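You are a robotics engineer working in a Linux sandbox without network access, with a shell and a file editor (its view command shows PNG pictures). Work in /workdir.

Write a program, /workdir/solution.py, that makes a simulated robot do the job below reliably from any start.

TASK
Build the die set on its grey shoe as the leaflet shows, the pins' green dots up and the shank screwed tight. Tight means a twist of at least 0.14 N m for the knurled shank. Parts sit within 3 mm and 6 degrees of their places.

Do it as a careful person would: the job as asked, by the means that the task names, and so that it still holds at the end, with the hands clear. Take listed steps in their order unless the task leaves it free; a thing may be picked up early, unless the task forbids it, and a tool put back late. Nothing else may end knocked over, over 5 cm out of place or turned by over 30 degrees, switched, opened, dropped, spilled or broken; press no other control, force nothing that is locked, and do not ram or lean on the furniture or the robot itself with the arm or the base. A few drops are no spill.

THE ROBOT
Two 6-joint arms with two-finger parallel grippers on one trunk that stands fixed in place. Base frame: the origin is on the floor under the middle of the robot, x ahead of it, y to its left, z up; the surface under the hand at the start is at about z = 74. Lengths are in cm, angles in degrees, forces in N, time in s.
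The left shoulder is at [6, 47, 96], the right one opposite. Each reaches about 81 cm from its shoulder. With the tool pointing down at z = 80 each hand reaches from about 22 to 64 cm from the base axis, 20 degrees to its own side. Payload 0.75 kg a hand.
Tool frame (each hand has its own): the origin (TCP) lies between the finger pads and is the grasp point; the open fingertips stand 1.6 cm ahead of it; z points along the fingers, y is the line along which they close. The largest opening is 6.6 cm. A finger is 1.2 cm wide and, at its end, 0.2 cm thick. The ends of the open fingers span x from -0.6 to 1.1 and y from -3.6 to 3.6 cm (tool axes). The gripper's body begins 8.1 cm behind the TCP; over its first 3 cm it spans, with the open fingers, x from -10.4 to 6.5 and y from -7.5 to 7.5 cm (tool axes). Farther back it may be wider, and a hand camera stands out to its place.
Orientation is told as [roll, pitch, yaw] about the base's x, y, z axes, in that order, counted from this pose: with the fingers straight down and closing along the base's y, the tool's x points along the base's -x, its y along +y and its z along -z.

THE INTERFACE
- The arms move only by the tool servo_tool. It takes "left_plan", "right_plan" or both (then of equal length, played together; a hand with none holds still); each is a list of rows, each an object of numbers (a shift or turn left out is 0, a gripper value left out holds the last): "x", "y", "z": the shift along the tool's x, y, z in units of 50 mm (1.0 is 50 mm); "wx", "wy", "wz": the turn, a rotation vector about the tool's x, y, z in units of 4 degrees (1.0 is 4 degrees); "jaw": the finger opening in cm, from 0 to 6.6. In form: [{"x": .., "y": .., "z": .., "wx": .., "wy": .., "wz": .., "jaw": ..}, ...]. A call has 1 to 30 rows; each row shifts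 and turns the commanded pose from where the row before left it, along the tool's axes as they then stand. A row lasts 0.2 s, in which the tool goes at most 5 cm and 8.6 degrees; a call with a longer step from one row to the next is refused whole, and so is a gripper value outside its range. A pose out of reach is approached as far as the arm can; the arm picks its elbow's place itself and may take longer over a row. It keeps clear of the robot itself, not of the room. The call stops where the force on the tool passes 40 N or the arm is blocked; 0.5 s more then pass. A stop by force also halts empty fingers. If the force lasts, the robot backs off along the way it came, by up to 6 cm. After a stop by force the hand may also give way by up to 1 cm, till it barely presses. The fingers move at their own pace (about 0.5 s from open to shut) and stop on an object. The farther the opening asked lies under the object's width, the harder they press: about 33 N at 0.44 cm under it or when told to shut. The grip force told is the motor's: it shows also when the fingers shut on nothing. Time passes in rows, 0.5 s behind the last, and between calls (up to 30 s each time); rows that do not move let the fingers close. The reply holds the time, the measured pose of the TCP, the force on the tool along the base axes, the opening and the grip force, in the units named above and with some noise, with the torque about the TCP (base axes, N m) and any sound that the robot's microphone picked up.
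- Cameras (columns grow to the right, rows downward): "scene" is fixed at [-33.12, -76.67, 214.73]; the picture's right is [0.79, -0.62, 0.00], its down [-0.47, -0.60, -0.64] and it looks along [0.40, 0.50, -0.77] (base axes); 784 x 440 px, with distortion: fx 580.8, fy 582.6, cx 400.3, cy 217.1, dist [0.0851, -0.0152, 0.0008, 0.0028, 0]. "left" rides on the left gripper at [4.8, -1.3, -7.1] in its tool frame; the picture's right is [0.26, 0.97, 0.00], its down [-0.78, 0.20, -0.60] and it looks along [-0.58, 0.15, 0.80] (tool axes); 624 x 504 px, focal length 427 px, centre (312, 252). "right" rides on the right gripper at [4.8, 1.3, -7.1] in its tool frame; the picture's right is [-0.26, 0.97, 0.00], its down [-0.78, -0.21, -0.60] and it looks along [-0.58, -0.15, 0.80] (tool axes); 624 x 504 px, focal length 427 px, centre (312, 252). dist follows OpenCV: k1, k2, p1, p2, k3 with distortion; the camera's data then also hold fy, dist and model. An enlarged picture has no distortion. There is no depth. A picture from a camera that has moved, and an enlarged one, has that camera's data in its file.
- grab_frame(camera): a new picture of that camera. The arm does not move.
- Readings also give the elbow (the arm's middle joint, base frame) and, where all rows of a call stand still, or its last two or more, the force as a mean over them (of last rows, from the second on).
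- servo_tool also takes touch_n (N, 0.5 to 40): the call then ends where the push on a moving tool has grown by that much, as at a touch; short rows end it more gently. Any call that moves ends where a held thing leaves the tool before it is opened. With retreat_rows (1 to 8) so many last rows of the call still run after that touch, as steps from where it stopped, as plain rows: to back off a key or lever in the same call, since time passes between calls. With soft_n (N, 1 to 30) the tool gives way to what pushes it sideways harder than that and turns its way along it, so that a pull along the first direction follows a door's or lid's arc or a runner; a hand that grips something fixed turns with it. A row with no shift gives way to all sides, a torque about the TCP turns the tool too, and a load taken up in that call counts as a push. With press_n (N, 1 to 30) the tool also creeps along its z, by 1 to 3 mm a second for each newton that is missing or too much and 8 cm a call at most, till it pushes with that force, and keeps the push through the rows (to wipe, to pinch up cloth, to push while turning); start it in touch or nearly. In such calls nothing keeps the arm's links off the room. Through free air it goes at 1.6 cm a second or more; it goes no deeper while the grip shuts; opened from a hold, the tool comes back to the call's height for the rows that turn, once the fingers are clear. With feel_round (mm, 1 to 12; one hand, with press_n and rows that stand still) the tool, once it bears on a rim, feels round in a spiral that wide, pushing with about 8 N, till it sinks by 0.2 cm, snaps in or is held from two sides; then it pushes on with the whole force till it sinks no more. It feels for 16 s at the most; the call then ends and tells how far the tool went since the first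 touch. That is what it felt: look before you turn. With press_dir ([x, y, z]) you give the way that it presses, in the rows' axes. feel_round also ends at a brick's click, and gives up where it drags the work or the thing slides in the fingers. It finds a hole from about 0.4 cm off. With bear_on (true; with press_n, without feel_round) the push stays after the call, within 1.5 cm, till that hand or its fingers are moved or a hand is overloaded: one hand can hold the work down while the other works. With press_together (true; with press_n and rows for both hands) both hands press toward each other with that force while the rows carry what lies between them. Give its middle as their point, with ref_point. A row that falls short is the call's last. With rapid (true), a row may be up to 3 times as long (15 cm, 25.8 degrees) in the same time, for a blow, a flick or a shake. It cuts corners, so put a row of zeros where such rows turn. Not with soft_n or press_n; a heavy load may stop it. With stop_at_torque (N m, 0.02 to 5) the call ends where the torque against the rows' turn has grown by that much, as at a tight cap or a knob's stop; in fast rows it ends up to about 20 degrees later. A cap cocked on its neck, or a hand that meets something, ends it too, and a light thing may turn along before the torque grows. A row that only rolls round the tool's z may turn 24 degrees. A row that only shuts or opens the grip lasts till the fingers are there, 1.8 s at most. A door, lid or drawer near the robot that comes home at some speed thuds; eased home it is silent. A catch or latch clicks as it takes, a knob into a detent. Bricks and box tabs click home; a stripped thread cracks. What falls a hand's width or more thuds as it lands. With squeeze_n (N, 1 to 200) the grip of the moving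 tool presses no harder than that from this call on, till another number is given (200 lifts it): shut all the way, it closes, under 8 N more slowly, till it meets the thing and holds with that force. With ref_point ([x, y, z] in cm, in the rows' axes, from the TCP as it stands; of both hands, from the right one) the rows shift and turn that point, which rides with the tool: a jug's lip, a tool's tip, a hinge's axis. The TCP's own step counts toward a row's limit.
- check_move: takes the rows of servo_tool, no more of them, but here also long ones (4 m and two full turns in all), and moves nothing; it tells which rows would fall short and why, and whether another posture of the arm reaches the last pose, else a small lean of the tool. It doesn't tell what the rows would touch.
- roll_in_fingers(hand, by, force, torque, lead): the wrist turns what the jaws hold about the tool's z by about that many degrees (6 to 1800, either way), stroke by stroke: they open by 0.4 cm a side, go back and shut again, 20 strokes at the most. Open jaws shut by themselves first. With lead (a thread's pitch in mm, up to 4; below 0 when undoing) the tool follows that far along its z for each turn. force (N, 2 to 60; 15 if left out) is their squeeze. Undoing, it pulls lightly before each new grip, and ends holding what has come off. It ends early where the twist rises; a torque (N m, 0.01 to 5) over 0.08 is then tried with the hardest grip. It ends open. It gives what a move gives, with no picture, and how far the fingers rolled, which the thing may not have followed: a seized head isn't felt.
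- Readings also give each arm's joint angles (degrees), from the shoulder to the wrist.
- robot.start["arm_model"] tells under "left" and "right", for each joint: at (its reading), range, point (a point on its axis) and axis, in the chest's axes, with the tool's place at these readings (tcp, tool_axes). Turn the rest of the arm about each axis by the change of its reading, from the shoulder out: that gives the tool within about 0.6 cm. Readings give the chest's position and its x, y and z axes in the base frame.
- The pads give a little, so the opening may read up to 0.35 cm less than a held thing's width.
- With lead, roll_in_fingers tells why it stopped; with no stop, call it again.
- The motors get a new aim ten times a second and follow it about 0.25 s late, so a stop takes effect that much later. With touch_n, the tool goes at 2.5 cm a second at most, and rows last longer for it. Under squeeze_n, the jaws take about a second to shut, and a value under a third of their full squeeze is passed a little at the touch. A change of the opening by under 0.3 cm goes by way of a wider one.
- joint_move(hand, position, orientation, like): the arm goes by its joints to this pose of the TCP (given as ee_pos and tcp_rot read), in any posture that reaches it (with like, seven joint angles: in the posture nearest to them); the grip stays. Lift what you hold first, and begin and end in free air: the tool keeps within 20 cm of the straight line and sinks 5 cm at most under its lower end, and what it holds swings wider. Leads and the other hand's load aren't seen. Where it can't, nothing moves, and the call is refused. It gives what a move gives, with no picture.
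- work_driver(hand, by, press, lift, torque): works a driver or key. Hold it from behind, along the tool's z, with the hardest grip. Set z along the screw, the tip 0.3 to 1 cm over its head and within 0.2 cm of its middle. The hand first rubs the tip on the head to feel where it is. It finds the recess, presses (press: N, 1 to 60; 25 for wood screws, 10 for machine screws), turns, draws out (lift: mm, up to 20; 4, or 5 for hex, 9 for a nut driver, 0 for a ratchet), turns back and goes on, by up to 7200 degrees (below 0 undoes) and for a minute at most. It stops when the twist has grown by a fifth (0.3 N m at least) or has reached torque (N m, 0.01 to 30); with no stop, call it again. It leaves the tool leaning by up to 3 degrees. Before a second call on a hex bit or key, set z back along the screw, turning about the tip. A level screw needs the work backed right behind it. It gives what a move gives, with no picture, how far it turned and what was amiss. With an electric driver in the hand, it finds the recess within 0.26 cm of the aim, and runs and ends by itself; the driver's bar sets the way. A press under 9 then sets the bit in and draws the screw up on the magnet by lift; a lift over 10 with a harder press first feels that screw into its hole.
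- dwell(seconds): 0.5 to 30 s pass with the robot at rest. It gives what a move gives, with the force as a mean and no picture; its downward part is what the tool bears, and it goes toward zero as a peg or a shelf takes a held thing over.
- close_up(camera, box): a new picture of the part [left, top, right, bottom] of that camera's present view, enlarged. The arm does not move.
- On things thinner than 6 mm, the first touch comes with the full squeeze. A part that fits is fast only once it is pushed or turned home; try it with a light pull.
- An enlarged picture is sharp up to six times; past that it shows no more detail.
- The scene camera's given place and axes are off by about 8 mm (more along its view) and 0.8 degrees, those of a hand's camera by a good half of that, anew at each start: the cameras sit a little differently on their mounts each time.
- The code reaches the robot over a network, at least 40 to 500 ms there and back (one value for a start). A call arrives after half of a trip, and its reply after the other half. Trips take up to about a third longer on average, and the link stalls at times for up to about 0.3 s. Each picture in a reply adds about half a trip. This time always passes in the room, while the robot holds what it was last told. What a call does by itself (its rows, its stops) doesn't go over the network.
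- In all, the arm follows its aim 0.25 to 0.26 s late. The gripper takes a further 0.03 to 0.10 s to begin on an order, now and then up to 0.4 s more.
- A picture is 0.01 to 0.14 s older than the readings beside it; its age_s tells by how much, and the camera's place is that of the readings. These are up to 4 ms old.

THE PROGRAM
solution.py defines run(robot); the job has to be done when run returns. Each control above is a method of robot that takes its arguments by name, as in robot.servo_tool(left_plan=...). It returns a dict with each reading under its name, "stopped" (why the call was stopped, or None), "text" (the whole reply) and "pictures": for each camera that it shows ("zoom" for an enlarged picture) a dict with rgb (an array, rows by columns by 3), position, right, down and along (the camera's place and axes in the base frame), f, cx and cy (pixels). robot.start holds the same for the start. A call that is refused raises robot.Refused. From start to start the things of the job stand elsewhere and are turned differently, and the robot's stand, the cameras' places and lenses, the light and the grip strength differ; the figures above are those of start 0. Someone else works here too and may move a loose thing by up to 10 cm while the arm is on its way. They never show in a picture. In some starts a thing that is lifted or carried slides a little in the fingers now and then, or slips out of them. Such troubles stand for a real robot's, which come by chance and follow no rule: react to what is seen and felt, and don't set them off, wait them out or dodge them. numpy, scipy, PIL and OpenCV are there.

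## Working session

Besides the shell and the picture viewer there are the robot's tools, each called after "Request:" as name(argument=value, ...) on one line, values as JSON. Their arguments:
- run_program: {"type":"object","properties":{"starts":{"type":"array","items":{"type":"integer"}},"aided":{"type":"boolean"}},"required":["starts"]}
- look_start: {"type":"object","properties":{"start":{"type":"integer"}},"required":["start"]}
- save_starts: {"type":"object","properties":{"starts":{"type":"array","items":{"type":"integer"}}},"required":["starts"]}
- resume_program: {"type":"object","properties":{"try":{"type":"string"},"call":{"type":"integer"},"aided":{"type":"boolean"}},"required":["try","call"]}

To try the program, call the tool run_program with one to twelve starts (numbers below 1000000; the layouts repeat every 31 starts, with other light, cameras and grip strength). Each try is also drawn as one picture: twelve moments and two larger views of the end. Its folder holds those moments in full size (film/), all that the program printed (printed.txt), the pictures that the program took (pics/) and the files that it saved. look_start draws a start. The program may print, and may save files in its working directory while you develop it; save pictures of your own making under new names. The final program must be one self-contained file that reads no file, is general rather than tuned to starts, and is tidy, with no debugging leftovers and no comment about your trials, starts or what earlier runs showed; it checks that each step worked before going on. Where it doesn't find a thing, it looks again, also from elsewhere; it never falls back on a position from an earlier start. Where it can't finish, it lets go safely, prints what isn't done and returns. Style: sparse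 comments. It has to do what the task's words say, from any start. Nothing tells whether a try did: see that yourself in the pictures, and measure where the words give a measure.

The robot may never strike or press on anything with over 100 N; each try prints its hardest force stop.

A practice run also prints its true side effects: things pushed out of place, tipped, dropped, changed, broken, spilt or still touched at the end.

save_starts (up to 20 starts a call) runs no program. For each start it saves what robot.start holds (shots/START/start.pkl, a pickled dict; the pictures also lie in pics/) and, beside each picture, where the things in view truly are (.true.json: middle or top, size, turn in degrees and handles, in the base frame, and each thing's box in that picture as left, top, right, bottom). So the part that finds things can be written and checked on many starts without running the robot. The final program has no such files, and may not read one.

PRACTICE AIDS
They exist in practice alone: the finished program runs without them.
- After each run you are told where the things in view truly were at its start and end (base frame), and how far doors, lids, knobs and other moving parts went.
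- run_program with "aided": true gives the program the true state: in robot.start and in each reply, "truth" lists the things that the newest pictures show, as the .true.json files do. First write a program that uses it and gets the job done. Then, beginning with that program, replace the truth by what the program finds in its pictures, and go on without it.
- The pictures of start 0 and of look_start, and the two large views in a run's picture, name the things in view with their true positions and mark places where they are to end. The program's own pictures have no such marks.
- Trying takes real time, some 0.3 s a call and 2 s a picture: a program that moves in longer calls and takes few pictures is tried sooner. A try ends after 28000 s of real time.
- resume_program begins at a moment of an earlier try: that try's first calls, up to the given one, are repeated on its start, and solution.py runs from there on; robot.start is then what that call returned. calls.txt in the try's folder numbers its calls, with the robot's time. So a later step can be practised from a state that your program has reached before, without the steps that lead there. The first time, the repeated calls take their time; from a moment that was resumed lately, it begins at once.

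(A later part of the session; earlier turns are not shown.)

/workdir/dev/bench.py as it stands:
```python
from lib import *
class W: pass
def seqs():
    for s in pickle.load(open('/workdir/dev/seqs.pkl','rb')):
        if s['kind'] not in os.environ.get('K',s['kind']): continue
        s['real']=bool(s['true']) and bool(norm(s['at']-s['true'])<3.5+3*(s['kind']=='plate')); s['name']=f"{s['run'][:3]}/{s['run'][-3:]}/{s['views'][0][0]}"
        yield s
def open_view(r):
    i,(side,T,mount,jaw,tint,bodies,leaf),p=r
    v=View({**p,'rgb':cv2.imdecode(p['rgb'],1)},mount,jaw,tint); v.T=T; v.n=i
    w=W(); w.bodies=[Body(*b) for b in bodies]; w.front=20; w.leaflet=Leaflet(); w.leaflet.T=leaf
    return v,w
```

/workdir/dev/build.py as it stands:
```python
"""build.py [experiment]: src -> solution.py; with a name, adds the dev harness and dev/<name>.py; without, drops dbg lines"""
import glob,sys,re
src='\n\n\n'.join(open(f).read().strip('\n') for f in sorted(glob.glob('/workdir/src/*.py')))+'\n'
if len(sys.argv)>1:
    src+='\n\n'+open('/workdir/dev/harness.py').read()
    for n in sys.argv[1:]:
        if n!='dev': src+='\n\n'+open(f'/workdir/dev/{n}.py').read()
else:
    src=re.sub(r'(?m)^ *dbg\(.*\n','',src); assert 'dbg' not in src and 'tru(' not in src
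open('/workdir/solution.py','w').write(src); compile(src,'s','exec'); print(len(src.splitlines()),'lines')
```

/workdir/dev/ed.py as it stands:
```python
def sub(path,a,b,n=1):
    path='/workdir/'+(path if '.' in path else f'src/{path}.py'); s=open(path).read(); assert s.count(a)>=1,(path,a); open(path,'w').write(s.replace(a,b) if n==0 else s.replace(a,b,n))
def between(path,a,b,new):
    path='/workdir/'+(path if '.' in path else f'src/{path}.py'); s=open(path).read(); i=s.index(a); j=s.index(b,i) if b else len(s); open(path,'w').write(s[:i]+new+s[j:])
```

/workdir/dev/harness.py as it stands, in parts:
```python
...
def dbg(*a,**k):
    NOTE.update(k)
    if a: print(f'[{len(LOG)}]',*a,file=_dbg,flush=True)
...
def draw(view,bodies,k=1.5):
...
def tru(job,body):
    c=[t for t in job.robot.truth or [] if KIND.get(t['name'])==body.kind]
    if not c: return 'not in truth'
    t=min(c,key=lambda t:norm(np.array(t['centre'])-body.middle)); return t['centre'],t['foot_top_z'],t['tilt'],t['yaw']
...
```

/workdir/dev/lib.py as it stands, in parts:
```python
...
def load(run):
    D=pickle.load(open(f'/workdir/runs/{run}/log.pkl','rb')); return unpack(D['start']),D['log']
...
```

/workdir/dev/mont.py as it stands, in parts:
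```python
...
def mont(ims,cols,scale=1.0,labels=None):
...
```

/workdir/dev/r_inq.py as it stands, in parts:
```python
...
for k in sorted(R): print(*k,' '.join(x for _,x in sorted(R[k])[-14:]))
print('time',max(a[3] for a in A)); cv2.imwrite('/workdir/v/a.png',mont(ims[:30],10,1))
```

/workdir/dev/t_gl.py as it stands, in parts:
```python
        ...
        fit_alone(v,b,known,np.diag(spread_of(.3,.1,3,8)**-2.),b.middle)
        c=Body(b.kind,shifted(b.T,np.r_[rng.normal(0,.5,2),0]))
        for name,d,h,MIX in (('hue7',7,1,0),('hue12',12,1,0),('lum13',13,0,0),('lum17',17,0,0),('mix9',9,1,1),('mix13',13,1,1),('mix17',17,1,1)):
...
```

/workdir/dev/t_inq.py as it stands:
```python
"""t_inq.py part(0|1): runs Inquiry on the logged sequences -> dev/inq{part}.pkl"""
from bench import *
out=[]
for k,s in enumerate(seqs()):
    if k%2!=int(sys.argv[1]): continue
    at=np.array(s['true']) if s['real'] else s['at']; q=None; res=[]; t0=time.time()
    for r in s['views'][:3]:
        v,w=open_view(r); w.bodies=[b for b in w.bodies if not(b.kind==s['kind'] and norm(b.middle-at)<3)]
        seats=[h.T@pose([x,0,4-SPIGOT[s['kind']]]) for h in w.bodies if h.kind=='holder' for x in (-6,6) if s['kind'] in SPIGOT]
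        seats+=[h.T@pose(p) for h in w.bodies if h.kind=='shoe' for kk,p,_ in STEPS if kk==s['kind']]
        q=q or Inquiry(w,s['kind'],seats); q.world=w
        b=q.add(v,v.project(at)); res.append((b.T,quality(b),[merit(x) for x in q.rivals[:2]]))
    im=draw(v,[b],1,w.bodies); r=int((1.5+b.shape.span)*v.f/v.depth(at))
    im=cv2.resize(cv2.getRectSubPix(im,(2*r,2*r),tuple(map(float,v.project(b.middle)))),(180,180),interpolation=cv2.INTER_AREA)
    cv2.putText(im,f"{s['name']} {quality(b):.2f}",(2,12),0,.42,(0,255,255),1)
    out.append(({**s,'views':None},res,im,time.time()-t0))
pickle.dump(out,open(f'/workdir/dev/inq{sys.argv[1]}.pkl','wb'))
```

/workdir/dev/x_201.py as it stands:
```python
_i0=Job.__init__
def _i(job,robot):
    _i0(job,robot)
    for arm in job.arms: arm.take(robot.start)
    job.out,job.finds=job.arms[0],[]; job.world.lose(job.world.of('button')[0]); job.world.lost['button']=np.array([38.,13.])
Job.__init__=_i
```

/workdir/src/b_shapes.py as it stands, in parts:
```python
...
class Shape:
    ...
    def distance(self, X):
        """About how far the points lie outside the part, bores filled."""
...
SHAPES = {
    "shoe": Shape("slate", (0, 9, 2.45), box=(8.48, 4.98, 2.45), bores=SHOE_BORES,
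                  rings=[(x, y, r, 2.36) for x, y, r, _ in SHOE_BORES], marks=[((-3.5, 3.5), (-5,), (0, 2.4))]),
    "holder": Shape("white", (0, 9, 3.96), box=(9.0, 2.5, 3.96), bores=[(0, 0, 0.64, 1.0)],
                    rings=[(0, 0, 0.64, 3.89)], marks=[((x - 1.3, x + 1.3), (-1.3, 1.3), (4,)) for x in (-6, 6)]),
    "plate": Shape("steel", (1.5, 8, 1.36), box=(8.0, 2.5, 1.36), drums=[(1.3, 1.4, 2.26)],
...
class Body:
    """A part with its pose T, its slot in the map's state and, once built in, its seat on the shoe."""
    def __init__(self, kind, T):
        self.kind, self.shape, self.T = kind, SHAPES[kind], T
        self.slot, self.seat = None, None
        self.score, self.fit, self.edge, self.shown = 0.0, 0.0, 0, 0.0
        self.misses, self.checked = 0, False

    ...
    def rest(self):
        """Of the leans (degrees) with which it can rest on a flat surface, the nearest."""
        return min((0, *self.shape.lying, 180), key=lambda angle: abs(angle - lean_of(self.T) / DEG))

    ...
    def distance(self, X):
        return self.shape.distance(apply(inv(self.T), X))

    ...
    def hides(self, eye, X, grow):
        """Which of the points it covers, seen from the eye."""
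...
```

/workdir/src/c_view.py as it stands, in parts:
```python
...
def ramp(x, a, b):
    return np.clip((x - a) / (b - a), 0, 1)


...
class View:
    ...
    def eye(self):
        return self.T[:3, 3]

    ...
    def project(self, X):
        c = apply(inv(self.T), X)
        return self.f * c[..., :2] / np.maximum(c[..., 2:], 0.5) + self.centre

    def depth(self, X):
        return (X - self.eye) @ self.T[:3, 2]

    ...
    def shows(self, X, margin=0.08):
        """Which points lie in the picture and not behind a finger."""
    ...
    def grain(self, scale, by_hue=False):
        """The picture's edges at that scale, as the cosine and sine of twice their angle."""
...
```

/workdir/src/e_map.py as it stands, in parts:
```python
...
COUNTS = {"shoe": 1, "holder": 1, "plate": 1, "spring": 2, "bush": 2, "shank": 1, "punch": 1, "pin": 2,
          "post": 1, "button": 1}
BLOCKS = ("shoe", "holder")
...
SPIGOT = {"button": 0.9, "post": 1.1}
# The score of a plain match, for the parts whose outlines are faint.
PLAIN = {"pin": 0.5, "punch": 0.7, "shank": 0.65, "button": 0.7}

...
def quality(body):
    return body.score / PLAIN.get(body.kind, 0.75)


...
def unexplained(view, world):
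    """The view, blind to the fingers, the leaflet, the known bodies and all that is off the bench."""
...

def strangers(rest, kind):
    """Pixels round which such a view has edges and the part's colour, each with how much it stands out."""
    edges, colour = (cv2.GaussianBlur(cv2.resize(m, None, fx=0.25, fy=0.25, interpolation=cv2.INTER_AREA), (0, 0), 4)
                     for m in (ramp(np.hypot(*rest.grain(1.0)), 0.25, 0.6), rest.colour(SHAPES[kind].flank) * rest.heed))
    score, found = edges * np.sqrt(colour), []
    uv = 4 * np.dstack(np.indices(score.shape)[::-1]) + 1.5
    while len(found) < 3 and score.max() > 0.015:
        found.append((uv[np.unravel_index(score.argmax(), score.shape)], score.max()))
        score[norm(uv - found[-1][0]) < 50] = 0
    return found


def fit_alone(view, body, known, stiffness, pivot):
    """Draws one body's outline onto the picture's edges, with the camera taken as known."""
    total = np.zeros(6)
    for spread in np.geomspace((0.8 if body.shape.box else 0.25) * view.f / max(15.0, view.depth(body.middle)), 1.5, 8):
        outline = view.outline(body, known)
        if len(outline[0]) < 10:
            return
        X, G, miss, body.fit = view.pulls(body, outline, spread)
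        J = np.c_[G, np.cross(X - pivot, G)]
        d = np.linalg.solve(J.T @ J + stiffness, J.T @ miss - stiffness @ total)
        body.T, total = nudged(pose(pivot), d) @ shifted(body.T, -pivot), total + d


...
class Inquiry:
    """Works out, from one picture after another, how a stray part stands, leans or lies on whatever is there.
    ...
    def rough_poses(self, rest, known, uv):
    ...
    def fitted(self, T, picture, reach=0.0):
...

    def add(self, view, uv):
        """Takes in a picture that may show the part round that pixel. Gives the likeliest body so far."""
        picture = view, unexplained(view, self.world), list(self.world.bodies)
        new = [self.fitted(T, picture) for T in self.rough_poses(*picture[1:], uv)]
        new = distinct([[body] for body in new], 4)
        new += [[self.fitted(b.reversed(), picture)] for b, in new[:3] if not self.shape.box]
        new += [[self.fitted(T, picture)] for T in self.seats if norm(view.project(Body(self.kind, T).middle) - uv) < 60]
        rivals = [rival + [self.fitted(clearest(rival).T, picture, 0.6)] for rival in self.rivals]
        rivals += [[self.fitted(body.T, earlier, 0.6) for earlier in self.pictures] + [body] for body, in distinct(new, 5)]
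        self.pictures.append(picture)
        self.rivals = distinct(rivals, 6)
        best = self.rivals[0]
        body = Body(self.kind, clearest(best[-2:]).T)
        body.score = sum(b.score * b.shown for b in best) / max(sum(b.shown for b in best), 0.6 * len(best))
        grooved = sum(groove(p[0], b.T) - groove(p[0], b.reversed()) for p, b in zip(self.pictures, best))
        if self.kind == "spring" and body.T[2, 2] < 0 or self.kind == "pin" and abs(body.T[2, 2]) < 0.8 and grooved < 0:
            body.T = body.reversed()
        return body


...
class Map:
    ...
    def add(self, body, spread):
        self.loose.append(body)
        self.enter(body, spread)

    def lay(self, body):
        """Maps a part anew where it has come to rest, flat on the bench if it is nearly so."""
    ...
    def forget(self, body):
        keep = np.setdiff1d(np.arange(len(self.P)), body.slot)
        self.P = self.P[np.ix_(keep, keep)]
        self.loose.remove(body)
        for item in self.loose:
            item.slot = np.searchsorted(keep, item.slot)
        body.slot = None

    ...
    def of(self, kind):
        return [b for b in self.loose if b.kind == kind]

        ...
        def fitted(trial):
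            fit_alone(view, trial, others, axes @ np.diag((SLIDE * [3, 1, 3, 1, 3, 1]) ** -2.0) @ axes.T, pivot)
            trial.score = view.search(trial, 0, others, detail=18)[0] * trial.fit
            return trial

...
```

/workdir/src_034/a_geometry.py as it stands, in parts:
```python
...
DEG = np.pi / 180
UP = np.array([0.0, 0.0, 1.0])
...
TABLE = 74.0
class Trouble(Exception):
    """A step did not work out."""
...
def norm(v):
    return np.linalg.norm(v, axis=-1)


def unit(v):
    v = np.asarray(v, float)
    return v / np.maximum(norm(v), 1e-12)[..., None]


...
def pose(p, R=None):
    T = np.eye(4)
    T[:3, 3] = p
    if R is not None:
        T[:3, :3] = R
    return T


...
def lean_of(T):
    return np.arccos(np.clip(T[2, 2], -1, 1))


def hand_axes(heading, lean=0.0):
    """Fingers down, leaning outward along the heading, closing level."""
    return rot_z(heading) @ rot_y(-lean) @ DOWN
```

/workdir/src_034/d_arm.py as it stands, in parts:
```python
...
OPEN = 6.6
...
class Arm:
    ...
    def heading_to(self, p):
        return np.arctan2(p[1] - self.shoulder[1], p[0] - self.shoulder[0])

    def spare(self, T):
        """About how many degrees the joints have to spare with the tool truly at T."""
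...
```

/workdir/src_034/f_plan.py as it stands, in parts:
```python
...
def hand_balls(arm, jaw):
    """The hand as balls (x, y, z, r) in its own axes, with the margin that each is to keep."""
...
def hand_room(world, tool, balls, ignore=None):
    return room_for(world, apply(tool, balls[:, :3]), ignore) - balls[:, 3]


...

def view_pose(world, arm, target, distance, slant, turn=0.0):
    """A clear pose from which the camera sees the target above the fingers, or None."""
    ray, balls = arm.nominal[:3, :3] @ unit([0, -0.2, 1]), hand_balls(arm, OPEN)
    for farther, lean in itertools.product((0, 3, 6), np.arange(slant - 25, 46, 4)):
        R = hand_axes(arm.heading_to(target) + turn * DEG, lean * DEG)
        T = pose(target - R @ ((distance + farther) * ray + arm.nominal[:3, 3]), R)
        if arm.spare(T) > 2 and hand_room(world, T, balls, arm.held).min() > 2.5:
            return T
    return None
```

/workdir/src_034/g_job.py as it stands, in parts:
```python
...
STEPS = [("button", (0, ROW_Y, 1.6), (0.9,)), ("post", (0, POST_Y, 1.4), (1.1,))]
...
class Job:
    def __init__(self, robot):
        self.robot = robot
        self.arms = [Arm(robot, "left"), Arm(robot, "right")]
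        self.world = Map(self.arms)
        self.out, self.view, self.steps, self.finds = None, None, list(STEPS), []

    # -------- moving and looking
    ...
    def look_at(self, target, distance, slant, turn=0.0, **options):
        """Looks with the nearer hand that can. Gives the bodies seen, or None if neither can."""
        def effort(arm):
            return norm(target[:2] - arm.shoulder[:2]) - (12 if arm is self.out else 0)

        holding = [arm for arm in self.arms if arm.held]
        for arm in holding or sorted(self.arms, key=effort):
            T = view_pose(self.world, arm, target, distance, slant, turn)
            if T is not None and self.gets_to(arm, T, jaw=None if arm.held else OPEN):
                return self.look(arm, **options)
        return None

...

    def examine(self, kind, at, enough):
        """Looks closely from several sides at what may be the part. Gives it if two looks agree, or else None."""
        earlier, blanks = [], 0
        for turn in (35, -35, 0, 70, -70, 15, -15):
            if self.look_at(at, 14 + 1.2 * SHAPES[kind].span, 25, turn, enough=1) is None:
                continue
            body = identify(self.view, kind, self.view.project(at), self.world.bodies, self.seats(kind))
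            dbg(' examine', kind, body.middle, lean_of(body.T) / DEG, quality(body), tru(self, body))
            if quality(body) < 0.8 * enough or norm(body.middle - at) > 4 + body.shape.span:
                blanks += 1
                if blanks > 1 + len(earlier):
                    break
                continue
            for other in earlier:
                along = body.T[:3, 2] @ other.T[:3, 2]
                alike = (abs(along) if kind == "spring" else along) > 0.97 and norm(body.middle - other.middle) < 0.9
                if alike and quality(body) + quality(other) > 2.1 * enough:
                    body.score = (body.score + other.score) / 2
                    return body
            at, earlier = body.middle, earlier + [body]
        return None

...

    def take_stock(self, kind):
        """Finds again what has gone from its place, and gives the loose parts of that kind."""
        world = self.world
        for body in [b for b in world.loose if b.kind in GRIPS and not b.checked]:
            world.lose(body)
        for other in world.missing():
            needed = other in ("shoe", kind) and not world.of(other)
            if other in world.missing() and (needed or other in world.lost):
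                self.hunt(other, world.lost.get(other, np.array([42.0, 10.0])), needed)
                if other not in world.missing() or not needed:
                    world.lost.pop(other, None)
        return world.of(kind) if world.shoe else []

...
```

```bash
cd /workdir; cat > dev/t_far.py <<'E'
from bench import *
part=int(sys.argv[1]); out=[]; cache={}
for k,s in enumerate(seqs()):
    if not s['real'] or k%2!=part or s['run'][:3]=='021': continue
    if s['run'] not in cache: cache={s['run']:pickle.load(open(f"/workdir/runs/{s['run']}/log.pkl",'rb'))}
    D=cache[s['run']]; i0=s['views'][0][0]; t=np.array(s['true']); n=0
    for i in sorted([i for i in D['views'] if i0-(14 if s['run'][:3]!='034' else 60)<i<i0],reverse=True):
        v,w=open_view((i,D['views'][i],D['log'][i-1][2]['pictures'][D['views'][i][0]]))
        if v.jaw<6 or v.eye[2]<TABLE+20 or not v.shows(t[None])[0]: continue
        w.bodies=[b for b in w.bodies if not(b.kind==s['kind'] and norm(b.middle-t)<3)]
        n+=1; line=f"{s['name']} {i} {s['kind']} tilt {s['tilt']:.0f} d{v.depth(t):.0f}:"
        for uv,st in strangers(unexplained(v,w),s['kind']):
            t0=time.time(); b=Inquiry(w,s['kind'],[]).add(v,uv); e=norm(b.middle-t)
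            line+=f"  {'*' if e<3 else ''}{st:.2f}/{quality(b):.2f}"+(f"(e{e:.1f})" if e<6 else '')
        print(line,flush=True)
        if n>=3: break
E
export OMP_NUM_THREADS=1 OPENBLAS_NUM_THREADS=1; cd dev; time (python3 t_far.py 0 > /tmp/f0 2>&1 & python3 t_far.py 1 > /tmp/f1 2>&1; wait); cat /tmp/f0 /tmp/f1
```

```text
023/103/45 43 button tilt 0 d24:  *0.13/0.49(e1.6)  0.13/0.35(e3.1)  0.11/0.42
023/103/409 407 punch tilt 83 d28:  *0.28/0.39(e0.7)  *0.07/0.41(e0.7)
023/103/511 509 punch tilt 83 d33:  0.27/0.25  *0.21/0.49(e0.6)  0.13/0.36
023/103/511 498 punch tilt 83 d24:  *0.30/0.62(e0.5)  0.09/0.10  0.07/0.22
023/117/301 299 spring tilt 0 d32:  *0.47/1.22(e0.8)  *0.04/0.34(e1.6)  *0.03/0.44(e1.6)
025/103/100 98 pin tilt 0 d26:  *0.23/1.29(e0.7)  0.16/0.14  0.11/0.51
025/119/152 150 pin tilt 0 d25:  *0.24/1.16(e1.1)  *0.05/0.98(e1.1)
025/119/475 473 shank tilt 110 d30:  *0.66/1.17(e1.0)  0.14/0.43  0.14/0.62
025/127/29 27 button tilt 0 d25:  0.13/0.98  0.13/0.81  0.12/0.47
025/127/29 22 button tilt 0 d40:  0.27/0.34  0.21/0.21  0.18/0.42
026/119/43 41 button tilt 0 d27:  *0.30/1.30(e0.7)  0.20/0.39  0.16/0.39
026/138/360 358 bush tilt 0 d27:  *0.41/1.15(e0.7)  *0.07/1.18(e0.7)  *0.03/0.44(e0.9)
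027/140/369 367 plate tilt 0 d28:  *0.48/1.13(e0.5)  *0.30/1.13(e0.5)  *0.30/1.13(e0.5)
027/141/339 337 punch tilt 83 d28:  *0.28/0.75(e0.8)  0.21/0.35  0.17/0.57
027/142/209 207 pin tilt 90 d28:  *0.48/0.76(e0.5)  *0.26/0.75(e0.5)  *0.25/0.76(e0.4)
027/143/41 39 button tilt 0 d28:  *0.43/1.39(e1.2)  0.18/0.33  *0.10/1.39(e1.3)
028/143/455 453 plate tilt 61 d23:  *0.44/1.08(e1.5)  *0.36/1.08(e1.5)  *0.26/1.08(e1.5)
028/143/455 451 plate tilt 61 d26:  *0.46/1.05(e1.5)  *0.36/1.07(e1.5)  *0.17/1.05(e1.5)
029/161/467 465 shank tilt 7 d21:  0.26/0.76  0.23/0.75  0.23/0.32
029/161/467 463 shank tilt 7 d17:  0.21/0.34(e4.7)  *0.13/0.17(e2.9)  *0.13/0.39(e1.3)
029/161/467 461 shank tilt 7 d18:  0.30/0.31  *0.28/1.01(e0.9)  0.21/0.88
030/178/570 568 spring tilt 0 d29:  *0.21/0.82(e0.7)  *0.04/0.42(e0.3)  *0.02/0.35(e0.2)
030/178/1026 1024 plate tilt 9 d27:  *0.50/1.22(e1.0)  *0.36/1.21(e0.9)  *0.35/1.22(e0.9)
031/191/341 339 punch tilt 0 d28:  0.24/0.40  *0.15/0.94(e0.4)  0.09/0.27
031/191/341 337 punch tilt 0 d27:  0.31/0.22  0.30/0.35  *0.12/0.70(e0.4)
034/201/36 32 button tilt 90 d37:  0.19/0.34  0.07/0.37  0.05/0.25
022/109/400 397 shank tilt 0 d25:  *0.31/1.13(e0.5)  0.21/0.64  0.15/0.41
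023/103/327 325 plate tilt 0 d24:  *0.47/1.28(e0.5)  *0.35/1.29(e0.5)  *0.34/1.29(e0.5)
023/103/602 600 punch tilt 83 d27:  *0.29/0.55(e0.5)  0.27/0.39  0.25/0.43
025/103/274 272 bush tilt 0 d26:  *0.41/1.19(e0.5)  *0.11/1.16(e0.6)  *0.06/0.31(e0.8)
025/119/271 269 spring tilt 0 d24:  *0.37/1.13(e1.0)  *0.17/1.14(e1.0)  *0.08/0.86(e1.1)
025/125/367 365 plate tilt 0 d28:  *0.48/1.14(e1.0)  *0.30/1.14(e1.0)  *0.29/1.14(e1.0)
025/127/116 114 post tilt 0 d23:  *0.31/1.22(e1.3)  *0.02/1.23(e1.3)  *0.02/1.23(e1.3)
026/119/129 127 pin tilt 0 d26:  *0.24/1.14(e0.8)  *0.06/1.11(e0.7)
027/140/121 119 pin tilt 90 d26:  *0.45/1.24(e0.5)  *0.35/1.20(e0.5)  *0.11/1.04(e0.7)
027/140/463 461 shank tilt 90 d28:  *0.65/1.23(e0.6)  0.20/0.76  *0.16/1.21(e0.7)
027/142/62 60 button tilt 0 d25:  *0.43/1.33(e0.7)  0.11/0.39  *0.08/1.32(e0.7)
027/142/527 525 punch tilt 0 d27:  0.27/0.39  0.25/0.38  0.24/0.27
027/143/232 230 spring tilt 180 d30:  *0.27/0.97(e1.4)  0.05/0.20(e4.0)  0.02/0.14(e4.4)
029/155/424 422 punch tilt 83 d32:  0.36/0.62  0.26/0.28  0.24/0.31
029/168/489 487 shank tilt 0 d21:  0.32/0.52(e6.0)  0.28/0.37(e6.0)  0.25/0.37(e4.4)
029/168/489 485 shank tilt 0 d16:  *0.24/0.38(e2.2)  *0.20/0.24(e2.8)  *0.16/0.76(e1.0)
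029/168/489 483 shank tilt 0 d17:  0.45/0.32  0.40/0.89(e4.7)  0.38/0.78
030/178/710 708 bush tilt 0 d27:  *0.35/1.03(e0.8)  *0.08/0.63(e0.5)  *0.04/0.27(e1.3)
030/180/43 41 button tilt 0 d25:  *0.16/0.68(e1.3)  0.15/0.42(e3.6)  0.14/0.40
030/180/43 36 button tilt 0 d26:  0.13/0.51  0.13/0.39  0.11/0.39(e5.6)
030/182/222 220 spring tilt 0 d30:  *0.46/1.18(e0.8)  *0.03/0.28(e0.9)  *0.02/0.25(e1.7)
034/201/287 284 button tilt 90 d36:  *0.23/0.57(e0.1)  0.10/0.30  0.03/0.06
034/201/287 282 button tilt 90 d27:  *0.20/0.54(e0.1)  0.12/0.55  0.12/0.44
034/201/287 280 button tilt 90 d26:  *0.13/0.63(e0.0)  0.12/0.39  0.12/0.48
034/201/72 70 button tilt 90 d32:  0.18/0.31(e4.9)  0.14/0.34  0.14/0.34
034/201/72 55 button tilt 90 d26:  *0.40/0.46(e0.2)  0.08/0.31  0.04/0.25(e4.2)
034/201/72 40 button tilt 90 d34:  0.20/0.25(e5.1)  0.12/0.52  0.11/0.45
034/201/215 213 button tilt 90 d24:  *0.13/0.48(e0.4)  0.10/0.00(e4.9)  0.10/0.09
034/201/215 211 button tilt 90 d20:  *0.38/0.65(e0.1)  0.11/0.38  0.10/0.38
034/201/215 209 button tilt 90 d31:  0.19/0.31(e4.9)  0.15/0.30  0.14/0.31
real	3m46.895s
user	7m9.913s
sys	0m2.599s
```

```bash
cd /workdir; cat > dev/t_far2.py <<'E'
from bench import *
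ims=[]
for a in sys.argv[1:]:
    r,s,i,kind=a.split('/'); i=int(i); D=pickle.load(open(f"/workdir/runs/{r}_start{s}/log.pkl",'rb'))
    v,w=open_view((i,D['views'][i],D['log'][i-1][2]['pictures'][D['views'][i][0]]))
    w.bodies=[b for b in w.bodies if b.kind!=kind]; rest=unexplained(v,w)
    im=draw(v,[],1); im[rest.heed<.5]=im[rest.heed<.5]*[.6,.6,1]
    for uv,st in strangers(rest,kind):
        cv2.circle(im,tuple(map(int,uv)),25,(0,255,255),1); cv2.putText(im,f'{st:.2f}',tuple(map(int,uv+20)),0,.6,(0,255,255),2)
    cv2.putText(im,a,(4,20),0,.7,(0,255,255),2); ims.append(im)
cv2.imwrite('/workdir/v/a.png',mont(ims,3,1))
E
cd dev; python3 t_far2.py 027/142/525/punch 029/155/422/punch 031/191/337/punch 025/127/27/button 027/140/461/shank 034/201/70/button
```

```text
(no output)
```

View /workdir/v/a.png

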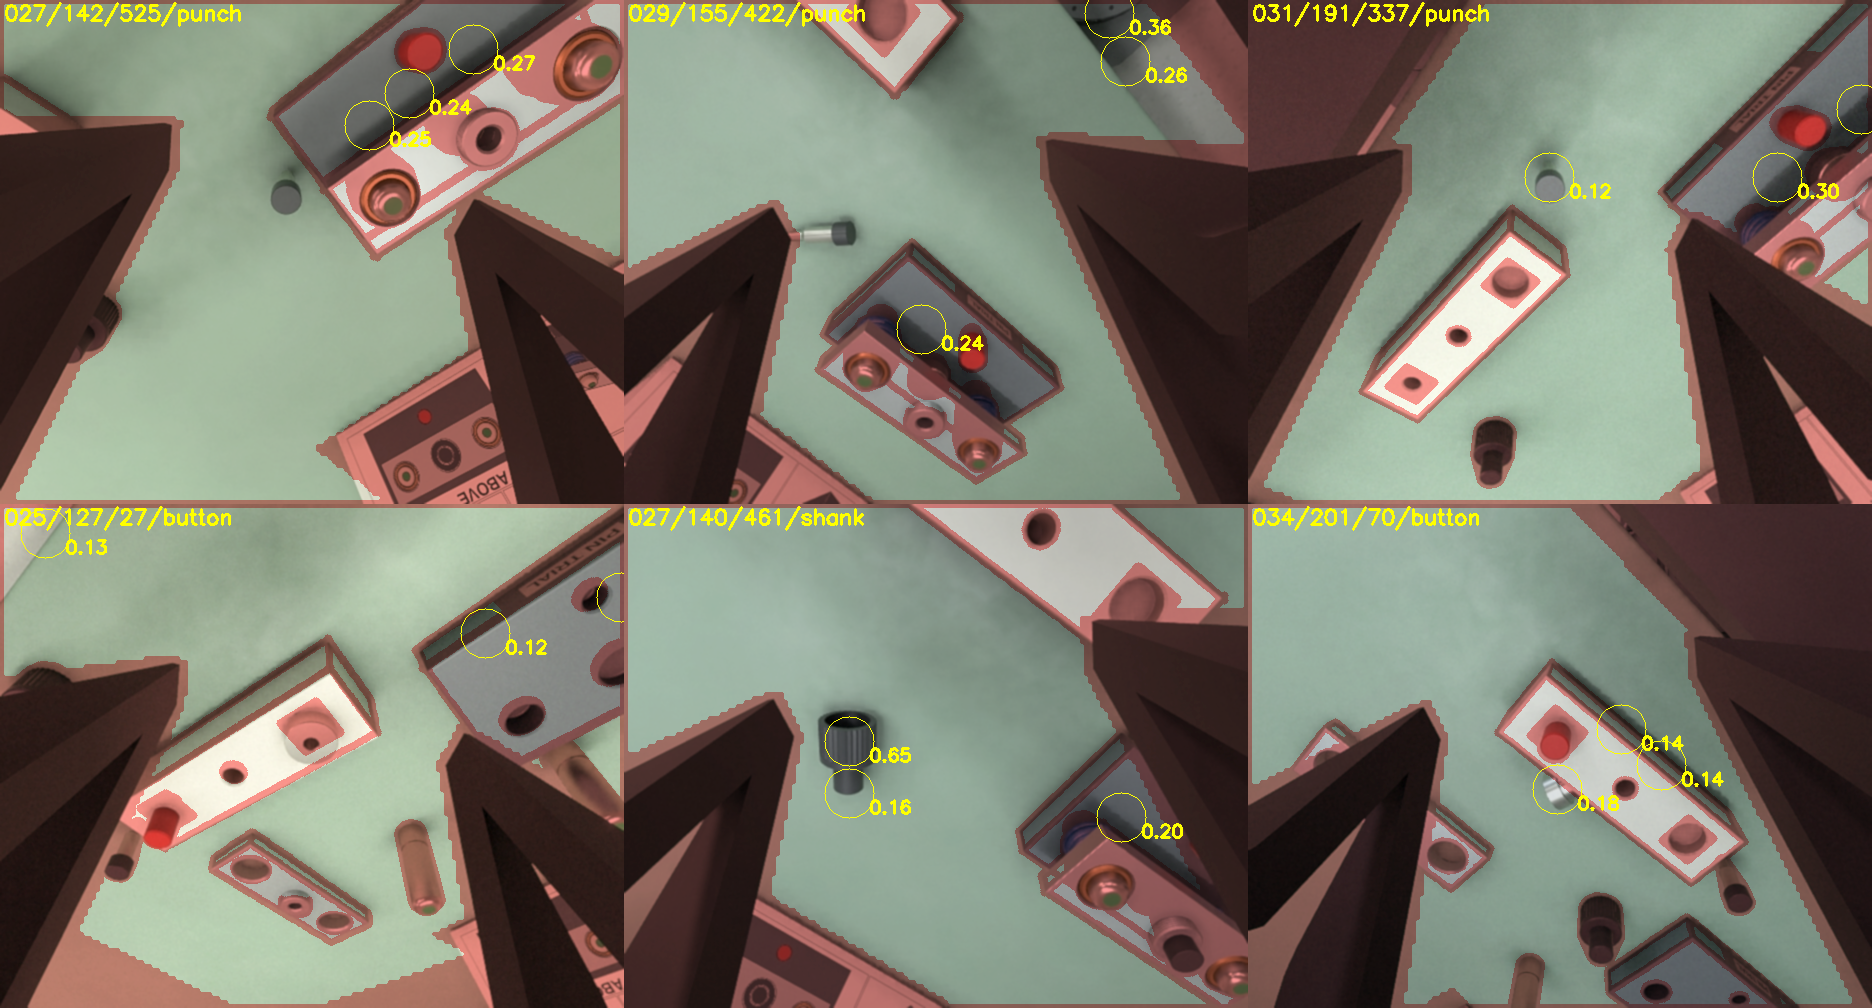

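```bash
cd /workdir/dev; sed -i 's|^        c=Body(b.kind,shifted|        R[s["kind"],"fit"].append((b.fit,0))\n        c=Body(b.kind,shifted|' t_gl.py; time python3 t_gl.py
```

```text
('button', 'fit') 10 score [0.77 0.84 0.87] err [0. 0. 0. 0.]
('button', 'hue12') 10 score [0.17 0.32 0.38] err [0.06 0.06 0.09 0.19]
('button', 'hue7') 10 score [0.15 0.3  0.32] err [0.1  0.1  0.12 0.18]
('button', 'lum13') 10 score [0.23 0.42 0.48] err [0.05 0.07 0.09 0.25]
('button', 'lum17') 10 score [0.23 0.43 0.53] err [0.07 0.09 0.1  0.4 ]
('button', 'mix13') 10 score [0.2  0.37 0.43] err [0.05 0.05 0.05 0.25]
('button', 'mix17') 10 score [0.2  0.37 0.46] err [0.05 0.07 0.09 0.4 ]
('button', 'mix9') 10 score [0.2  0.32 0.39] err [0.08 0.09 0.11 0.18]
('pin', 'fit') 14 score [0.66 0.79 0.86] err [0. 0. 0. 0.]
('pin', 'hue12') 14 score [0.3  0.4  0.45] err [0.12 0.12 0.12 0.2 ]
('pin', 'hue7') 14 score [0.37 0.45 0.48] err [0.11 0.13 0.14 0.15]
('pin', 'lum13') 14 score [0.41 0.5  0.51] err [0.32 0.36 0.36 0.39]
('pin', 'lum17') 14 score [0.38 0.48 0.5 ] err [0.26 0.31 0.34 0.45]
('pin', 'mix13') 14 score [0.29 0.42 0.45] err [0.18 0.2  0.31 0.36]
('pin', 'mix17') 14 score [0.27 0.39 0.44] err [0.1  0.26 0.27 0.34]
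('pin', 'mix9') 14 score [0.31 0.44 0.46] err [0.14 0.25 0.3  0.31]
('punch', 'fit') 9 score [0.74 0.81 0.87] err [0. 0. 0. 0.]
('punch', 'hue12') 9 score [0.29 0.37 0.4 ] err [0.06 0.06 0.07 0.08]
('punch', 'hue7') 9 score [0.32 0.37 0.43] err [0.06 0.06 0.08 0.12]
('punch', 'lum13') 9 score [0.37 0.41 0.5 ] err [0.12 0.14 0.15 0.18]
('punch', 'lum17') 9 score [0.36 0.4  0.47] err [0.12 0.12 0.15 0.16]
('punch', 'mix13') 9 score [0.33 0.37 0.43] err [0.04 0.05 0.05 0.14]
('punch', 'mix17') 9 score [0.3  0.36 0.41] err [0.05 0.07 0.08 0.14]
('punch', 'mix9') 9 score [0.34 0.38 0.41] err [0.05 0.06 0.07 0.08]
real	0m6.136s
user	0m6.103s
sys	0m0.321s
```

```bash
cd /workdir/dev; python3 - <<'E'
from ed import *
between('g_job','    def examine(','    def take_stock(','''    def examine(self, kind, at):
        """Looks closely from several sides at what may be the part. Gives it, or None if it is not there."""
        inquiry, body = Inquiry(self.world, kind, self.seats(kind)), Body(kind, pose(at))
        for turn in (35, -35, 0, 70, -70, 15, -15):
            if self.look_at(at, 14 + 1.2 * body.shape.span, 25, turn, enough=1) is None:
                continue
            body = inquiry.add(self.view, self.view.project(at), nearby=body.credit < 0.6)
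            dbg(' examine', kind, body.middle, lean_of(body.T) / DEG, body.credit, tru(self, body))
            looks, at = len(inquiry.pictures), body.middle if body.credit > 0.45 else at
            if body.credit < 0.18 * looks or body.credit > 0.9 and looks > 1 or looks > 2:
                break
        return body if body.credit > 0.44 and len(inquiry.pictures) > 1 else None

    def leads(self, kind):
        """Places at which the last picture may show the part, each after its promise, the best first."""
        world, view, seats, leads = self.world, self.view, self.seats(kind), []
        for body in [b for b in world.of(kind) if not b.checked]:
            leads.append((0.5 + quality(body), body.middle))
            world.forget(body)
        pixels = [(view.project(Body(kind, T).middle), 0.05) for T in seats if view.shows(T[None, :3, 3])[0]]
        for uv, strength in pixels + strangers(unexplained(view, world), kind):
            if all(promise < 1.2 or norm(view.project(at) - uv) > 75 for promise, at in leads):
                body = Inquiry(world, kind, seats).add(view, uv)
                leads.append((1.5 * strength + body.credit, body.middle))
        dbg(' leads', [(round(p, 2), at) for p, at in leads])
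        return sorted(leads, key=lambda lead: -lead[0])

    def hunt(self, kind, near, everywhere=True):
        """Looks for a missing part round the place given, then all over the bench. A doubtful find has to wait."""
        def trust(body):
            return body.credit - 0.07 * sum(k == kind and norm(xy - body.xy) < 2.5 for k, xy in self.finds)

        world, doubtful, count = self.world, [], len(self.world.of(kind))
        spots = sorted(itertools.product((26, 42, 58), range(-32, 60, 17)), key=lambda xy: norm(xy - near))
        for slant, turn, enough in ((12, 0, 0.7), (30, -40, 0.55))[:1 + everywhere]:
            sights, tried = [(near, turn), (near, turn + 70)] + [(xy, turn) for xy in spots], []
            for xy, heading in sights if everywhere else sights[:4]:
                if self.look_at(np.r_[xy, TABLE], 30, slant, heading, enough=enough) is None:
                    continue
                if kind in BLOCKS and len(world.of(kind)) > count:
                    return
                for promise, at in [] if kind in BLOCKS else self.leads(kind):
                    if promise > 2 * enough - 0.8 and all(norm(at - p) > 2.5 or promise > was + 0.3 for was, p in tried):
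                        tried.append((promise, at))
                        doubtful += filter(None, [self.examine(kind, at)])
                        if doubtful and trust(doubtful[-1]) > 0.55:
                            return self.accept(doubtful[-1])
            if everywhere and doubtful and max(map(trust, doubtful)) > enough - 0.25:
                return self.accept(max(doubtful, key=trust))

    def accept(self, body):
        self.finds.append((body.kind, body.xy))
        self.world.lay(body)

''')
sub('g_job','''        holding = [arm for arm in self.arms if arm.held]
''','''        self.patience -= 1
        if self.patience < 0:
            raise Trouble("the search has gone on for too long")
        holding = [arm for arm in self.arms if arm.held]
''')
sub('g_job','''        self.out, self.view, self.steps, self.finds = None, None, list(STEPS), []
''','''        self.out, self.view = None, None
        self.steps, self.finds, self.patience = list(STEPS), [], 220
''')
sub('b_shapes','''self.score, self.fit, self.edge, self.shown = 0.0, 0.0, 0, 0.0''','''self.score, self.fit, self.edge, self.shown, self.credit = 0.0, 0.0, 0, 0.0, 0.0''')
sub('e_map','''    return body.score / PLAIN.get(body.kind, 0.75)''','''    return body.score / (0.4 if body.glints else PLAIN[body.kind])''')
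sub('e_map','''# The score of a plain match, for the parts whose outlines are faint.
PLAIN = {"pin": 0.5, "punch": 0.7, "shank": 0.65, "button": 0.7}''','''# The score of a plain match: lower for the parts whose outlines are faint.
PLAIN = dict.fromkeys(COUNTS, 0.75) | {"pin": 0.5, "punch": 0.7, "shank": 0.65, "button": 0.7}''')
between('e_map','def strangers(','def fit_alone','''def strangers(rest, kind):
    """Pixels round which such a view has edges and the part's colour, each with how much it stands out."""
    def blurred(image, width):
        return cv2.GaussianBlur(cv2.resize(image, None, fx=0.25, fy=0.25, interpolation=cv2.INTER_AREA), (0, 0), width)

    edges, colour = ramp(np.hypot(*rest.grain(1.0)), 0.25, 0.6), rest.colour(SHAPES[kind].flank) * rest.heed
    score = blurred(edges, 4) * np.sqrt(blurred(colour, 4)) * ramp(blurred(rest.colour("bench"), 8), -0.15, 0.25)
    uv, found = 4 * np.dstack(np.indices(score.shape)[::-1]) + 1.5, []
    while len(found) < 4 and score.max() > 0.015:
        found.append((uv[np.unravel_index(score.argmax(), score.shape)], score.max()))
        score[norm(uv - found[-1][0]) < 50] = 0
    return found


''')
sub('e_map','''    def add(self, view, uv):
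        """Takes in a picture that may show the part round that pixel. Gives the likeliest body so far."""
        picture = view, unexplained(view, self.world), list(self.world.bodies)
        new = [self.fitted(T, picture) for T in self.rough_poses(*picture[1:], uv)]
''','''    def add(self, view, uv, nearby=False):
        """Takes in a picture that may show the part at that pixel, or nearby. Gives the likeliest body so far."""
        picture = view, unexplained(view, self.world), list(self.world.bodies)
        others = [p for p, _ in strangers(picture[1], self.kind) if 35 < norm(p - uv) < 130][:1] if nearby else []
        new = [self.fitted(T, picture) for p in [uv] + others for T in self.rough_poses(*picture[1:], p)]
''')
sub('e_map','''        body.score = sum(b.score * b.shown for b in best) / max(sum(b.shown for b in best), 0.6 * len(best))
''','''        shown = max(sum(b.shown for b in best), 0.6 * len(best))
        body.credit = sum(b.score * b.shown for b in best) / shown / PLAIN[self.kind]
''')
between('f_plan','def view_pose(',None,'''def view_pose(world, arm, target, distance, slant, turn=0.0):
    """A clear pose from which the camera sees the target above the fingers, if it can be past all else; or None."""
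    ray, balls, hindered = arm.nominal[:3, :3] @ unit([0, -0.2, 1]), hand_balls(arm, OPEN), []
    for farther, lean in itertools.product((0, 3, 6), np.r_[slant - 25:46:4, slant - 29:-26:-4]):
        R = hand_axes(arm.heading_to(target) + turn * DEG, lean * DEG)
        eye = target - (distance + farther) * R @ ray
        T = pose(eye - R @ arm.nominal[:3, 3], R)
        if arm.spare(T) > 2 and hand_room(world, T, balls, arm.held).min() > 2.5:
            if not any(b.hides(eye, target[None] - 0.7 * UP, 0)[0] for b in world.bodies if b.distance(target) > 0):
                return T
            hindered.append(T)
    return hindered[0] if hindered else None
''')
E
sed -i 's/quality(b)/b.credit/g' t_inq.py t_far.py; sed -i 's/b=q.add(v,v.project(at));/b=q.add(v,v.project(at),nearby=not res or res[-1][1]<.6);/' t_inq.py
cd /workdir; python3 --version; echo "033_start201 22" > dev/resume.txt; cat >> dev/x_201.py <<'E'
Job.patience=90
E
python3 dev/build.py x_resume x_201
```

```text
Python 3.13.15
2055 lines
```

Request:
resume_program(try="032_start201", call=42, aided=true)

```text
start 201: the program ran to its end; ended at 1186 s after 611 calls; force stops 1, the hardest at 40 N; side effects: none; picture: runs/035_start201/film.png
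truly, at the start (base frame, cm): passed pin middle [50.1, 1.4, 77.6], turned 84.0 degrees; die spring middle [49.8, 20.7, 75.1], turned 75.0 degrees; passed pin middle [38.2, 29.9, 77.6], turned -77.0 degrees; die spring middle [26.0, 22.4, 75.1], turned 97.0 degrees; guide bush middle [45.2, 40.6, 75.0], turned 109.0 degrees; die button middle [28.6, -1.7, 78.1], turned -87.0 degrees; stop post middle [29.1, -13.7, 78.6], turned -87.0 degrees; top plate middle [44.4, -18.0, 75.1], turned 88.0 degrees; round punch middle [29.2, 4.5, 76.4], turned 82.0 degrees; knurled shank middle [40.3, 1.3, 76.4], turned 21.0 degrees; punch holder middle [28.9, -7.7, 76.0], turned -87.0 degrees; die shoe middle [40.1, 15.5, 75.2], turned -90.0 degrees
truly, at the end (base frame, cm): passed pin middle [41.7, 9.9, 78.1], turned 78.0 degrees; die spring middle [41.8, 9.9, 77.6], turned 62.0 degrees; guide bush middle [41.9, 21.2, 79.7], turned -69.0 degrees; passed pin middle [41.9, 21.1, 78.1], turned -93.0 degrees; die spring middle [41.9, 21.1, 77.6], turned 106.0 degrees; guide bush middle [41.7, 9.9, 79.7], turned 66.0 degrees; die button middle [41.8, 15.5, 76.6], turned 56.0 degrees; stop post middle [37.0, 15.5, 77.1], turned -69.0 degrees; top plate middle [41.8, 15.6, 80.4], turned 88.0 degrees; knurled shank middle [41.8, 15.6, 83.2], turned 39.0 degrees; spool carton middle [30.6, -45.5, 75.6], turned -87.0 degrees; card box left inner wall middle [36.6, -57.6, 74.1], turned to 0.0 degrees (shut 90.0, open 0.0); card box left wall top middle [36.6, -61.0, 74.1], turned to 0.0 degrees (shut 90.0, open 0.0); card box left front ear middle [26.9, -65.0, 74.1], turned to 0.0 degrees (shut 90.0, open 0.0); card box left outer wall middle [36.6, -64.5, 74.1], turned to 0.0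 degrees (shut 90.0, open 0.0); card box left back ear middle [46.3, -65.0, 74.1], turned to 0.0 degrees (shut 90.0, open 0.0)
truly, parts that move: card box left inner wall turns from 90 (shut) to 0 (open) degrees: 0 at the start, 0 to 0 on the way, 0 at the end; card box left wall top turns from 90 (shut) to 0 (open) degrees: 0 at the start, 0 to 0 on the way, 0 at the end; card box left outer wall turns from 90 (shut) to 0 (open) degrees: 0 at the start, 0 to 0 on the way, 0 at the end; card box left back ear turns from 90 (shut) to 0 (open) degrees: 0 at the start, 0 to 0 on the way, 0 at the end; card box left front ear turns from 90 (shut) to 0 (open) degrees: 0 at the start, 0 to 0 on the way, 0 at the end
The die set is built and its shank is tight.
```

```bash
cd /workdir; cp -r src src_035; dev/s 035 "leads|examine|=====" 40; grep -n "STOPPED" -B8 -A4 runs/035_start201/dbg.txt | grep -v "torque grew" | cut -c1-170 | head -40
```

```text
## 035_start201 [632]  screwed ([41.8, 15.6, 83.2], [80.7, 85.6], 0, 39.0)
[24] leads [((0.29), ([41.91, 15.44, 76.56])), ((0.52), ([35.44, 18.5 , 77.94])), ((0.57), ([35.42, 13.89, 77.92])), ((0.52), ([35
[26] leads [((0.26), ([42.02, 15.49, 76.53])), ((0.62), ([35.68, 9.38, 77.92])), ((0.61), ([35.69, 13.08, 77.96])), ((0.58), ([35.
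[28] examine button [34.75 11.53 78.01] 67.66 0.43 ([32.8, -10.0, 75.4], [73.6, 77.3], 90, -108.0)
[30] examine button [35.66 11.85 77.92] 94.28 0.34 ([32.8, -10.0, 75.4], [73.6, 77.3], 90, -108.0)
[32] examine button [34.64 11.1 78.08] 67.71 0.28 ([32.8, -10.0, 75.4], [73.6, 77.3], 90, -108.0)
[34] examine button [35.63 17.05 77.91] 94.75 0.34 ([32.8, -10.0, 75.4], [73.6, 77.3], 90, -108.0)
[36] leads [((0.3), ([41.99, 15.41, 76.6])), ((0.62), ([35. , 20.35, 77.94])), ((0.6), ([35. , 17.42, 77.93])), ((0.64), ([35.88, 
[38] examine button [34.49 21.95 78.03] 69.87 0.42 ([32.8, -10.0, 75.4], [73.6, 77.3], 90, -108.0)
[40] examine button [34.49 21.95 78.03] 69.87 0.26 ([32.8, -10.0, 75.4], [73.6, 77.3], 90, -108.0)
[42] leads [((0.2), ([42.01, 15.48, 76.57])), ((0.21), ([28.49, -1.76, 78.06])), ((0.58), ([44.16, -16.7 , 76.83])), ((0.21), ([38
[44] leads [((0.18), ([41.92, 15.74, 76.54])), ((0.09), ([29.18, -13.68, 78.11])), ((0.31), ([25.46, 0.58, 79.42])), ((0.54), ([30
[46] leads [((0.15), ([41.86, 15.63, 76.56])), ((0.35), ([26.11, -11.75, 79.45])), ((0.58), ([25.63, -0.98, 79.52])), ((0.54), ([3
[49] examine button [26.67 -13.39 79.33] 92.06 0.46 ([32.8, -10.0, 75.4], [73.6, 77.3], 90, -108.0)
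[51] examine button [33.13 -9.93 75.38] 65.18 0.36 ([32.8, -10.0, 75.4], [73.6, 77.3], 90, -108.0)
[53] examine button [32.79 -10.13 75.4] 88.41 0.44 ([32.8, -10.0, 75.4], [73.6, 77.3], 90, -108.0)
[55] examine button [26.34 -2.98 79.44] 90.18 0.47 ([32.8, -10.0, 75.4], [73.6, 77.3], 90, -108.0)
[57] examine button [28.5 -1.5 78.14] 3.54 0.26 ([32.8, -10.0, 75.4], [73.6, 77.3], 90, -108.0)
[59] examine button [26.28 -4.69 79.47] 88.95 0.40 ([32.8, -10.0, 75.4], [73.6, 77.3], 90, -108.0)
[61] examine button [26.2 -4.65 79.35] 87.28 0.23 ([32.8, -10.0, 75.4], [73.6, 77.3], 90, -108.0)
[64] leads [((0.17), ([48.33, 21.82, 77.67]))]
[66] leads [((0.21), ([45.72, -10.41, 75.01])), ((0.29), ([43.67, -8.86, 76.81])), ((0.55), ([68.92, -2.22, 75.44]))]
[68] leads [((0.66), ([35.96, 23.89, 77.96])), ((0.63), ([35.07, 23.02, 77.93])), ((0.16), ([38.13, 31.31, 74.99])), ((0.51), ([35
[70] examine button [39.08 24.25 77.96] 93.88 0.39 ([32.8, -10.0, 75.4], [73.6, 77.3], 90, -108.0)
[72] examine button [35.33 24. 77.94] 86.21 0.32 ([32.8, -10.0, 75.4], [73.6, 77.3], 90, -108.0)
[74] leads [((0.19), ([42.05, 15.44, 76.62])), ((0.4), ([36.26, 25.07, 77.9])), ((0.14), ([42.4 , 23.64, 74.98])), ((0.29), ([33.7
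[77] leads [((1.06), ([32.75, -10.05, 75.58])), ((0.38), ([44. , -18. , 76.17])), ((0.37), ([32.54, -11.16, 79.41])), ((0.39), ([3
[79] examine button [32.87 -9.74 75.45] 86.86 0.68 ([32.8, -10.0, 75.4], [73.6, 77.3], 90, -108.0)
[81] examine button [32.87 -9.74 75.45] 86.86 0.58 ([32.8, -10.0, 75.4], [73.6, 77.3], 90, -108.0)
[83] examine button [32.71 -10.06 75.5] 89.58 0.60 ([32.8, -10.0, 75.4], [73.6, 77.3], 90, -108.0)
[83] ===== button right 52 0.0 [32.71 -10.06] 90 -> [27. 16. 74.] 0 60
[115] ===== button left 0 0.0 [27. 16.36] 0 -> [41.88 15.52 75.6] 0 1
[150] ===== post left 20 0.0 [29.07 -13.7] 0 -> [37.09 15.53 75.39] 0 29
[179] ===== pin left 16 0.0 [50.12 1.38] 0 -> [41.88 9.92 74.5] 0 22
[210] ===== pin left 0 0.0 [38.28 29.9] 0 -> [41.93 21.11 74.5] 0 1
[219] SLID pin [-0.11 0.12 -2.64 0.62 -0.25 -0.02] 1.25
[219] TROUBLE the pin has slid in the fingers
[231] ===== pin left 0 0.0 [38.97 30.05] 0 -> [41.91 21.1 74.5] 0 1
[261] ===== spring left 0 0.0 [49.96 20.66] 0 -> [41.91 9.94 76.5] 0 2
[301] home 1 0.08 0.99 5.0 ([41.9, 9.9, 77.6], [76.5, 78.8], 1, 63.0)
[305] ===== spring left 0 0.0 [26.06 22.48] 0 -> [41.93 21.13 76.5] 0 1
232-[400] PIC right 0.2s shoe:0.93/0.96 plate:0.75/0.84 bush:0.42/0.56 shank:0.66/0.70 post:0.70/0.82 | absent []
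233-[403] PIC right 0.4s shoe:0.91/0.96 plate:0.66/0.76 bush:0.35/0.61 shank:0.62/0.63 post:0.77/0.64 | absent []
234-[408]  slide? 8.15 8.92
235-[408] PIC right 0.3s plate:0.62/0.90 bush:0.35/0.65 shank:0.56/0.69 | absent []
236-[410]  slide? 0.67 6.87
237-[410]  SLID plate [ 0.02  0.01 -1.03  4.6  -0.01  0.49] 0.75
238-[410] PIC right 0.1s plate:0.59/0.86 shoe:0.93/0.96 | absent []
239-[410] TROUBLE the plate has slid in the fingers
240:[411] STOPPED stopped in row 3 (right hand): the force on the tool passed its limit at 40 N (the readings are from after the stop); the commanded pose is now the meas
241-[413] PIC right 0.1s plate:0.63/0.85 | absent []
242-[417]  slide? 7.22 7.31
243-[417] PIC right 0.1s plate:0.62/0.85 | absent []
244-[418]   sink 0 0.0 [-0.14  0.21  0.35] [-0.04 -0.17] 0.6
--
317-[563]  stroke 7.083584411782028 False False 3.46 32.5 [0.2 0.  0.2] ([41.7, 15.5, 83.7], [81.2, 86.1], 0, 139.0)
318-[566] PIC left 0.6s shoe:0.86/0.99 plate:0.77/0.33 shank:0.79/0.54 pin:0.77/0.94 post:0.89/0.89 | absent []
319-[572]  stroke 6.975290204406977 False False 3.5 32.7 [-2.1  2.6  0.7] ([41.7, 15.6, 83.5], [81.1, 86.0], 0, -122.0)
320-[575] PIC left 0.4s shoe:0.89/0.98 shank:0.82/0.48 pin:0.75/0.98 post:0.85/0.83 | absent []
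321-[578]  stroke 6.867361283455236 False False 3.5 33.0 [-1.8  2.5 -0.7] ([41.7, 15.6, 83.4], [81.0, 85.9], 0, -19.0)
322-[581] PIC left 0.4s shoe:0.91/1.00 plate:0.74/0.55 shank:0.81/0.72 pin:0.79/0.95 post:0.91/0.87 | absent []
323-[584]  stroke 6.759170757024446 False False 3.5 32.7 [-3.1  3.1  0.7] ([41.7, 15.5, 83.3], [80.9, 85.8], 0, 82.0)
324-[587] PIC left 0.5s shoe:0.88/1.00 plate:0.75/0.37 shank:0.82/0.66 pin:0.81/0.97 post:0.86/0.80 | absent []
326-[592]  stroke 6.706233207236664 False True 3.53 33.3 [-1.9  2.1  0.3] ([41.7, 15.6, 83.2], [80.8, 85.7], 0, -179.0)
327-[595] PIC left 0.4s plate:0.71/0.63 bush:0.84/0.93 shank:0.82/0.92 pin:0.83/0.99 | absent []
328-[628]  twist [0.   0.13 0.15 0.19 0.2  0.21 0.36] 0.0527765112939534 3.46
329-[628]  stroke 6.7 True True 3.46 32.8 [ 3.1 -5.1  0.3] ([41.8, 15.5, 83.2], [80.7, 85.6], 0, 54.0)
```

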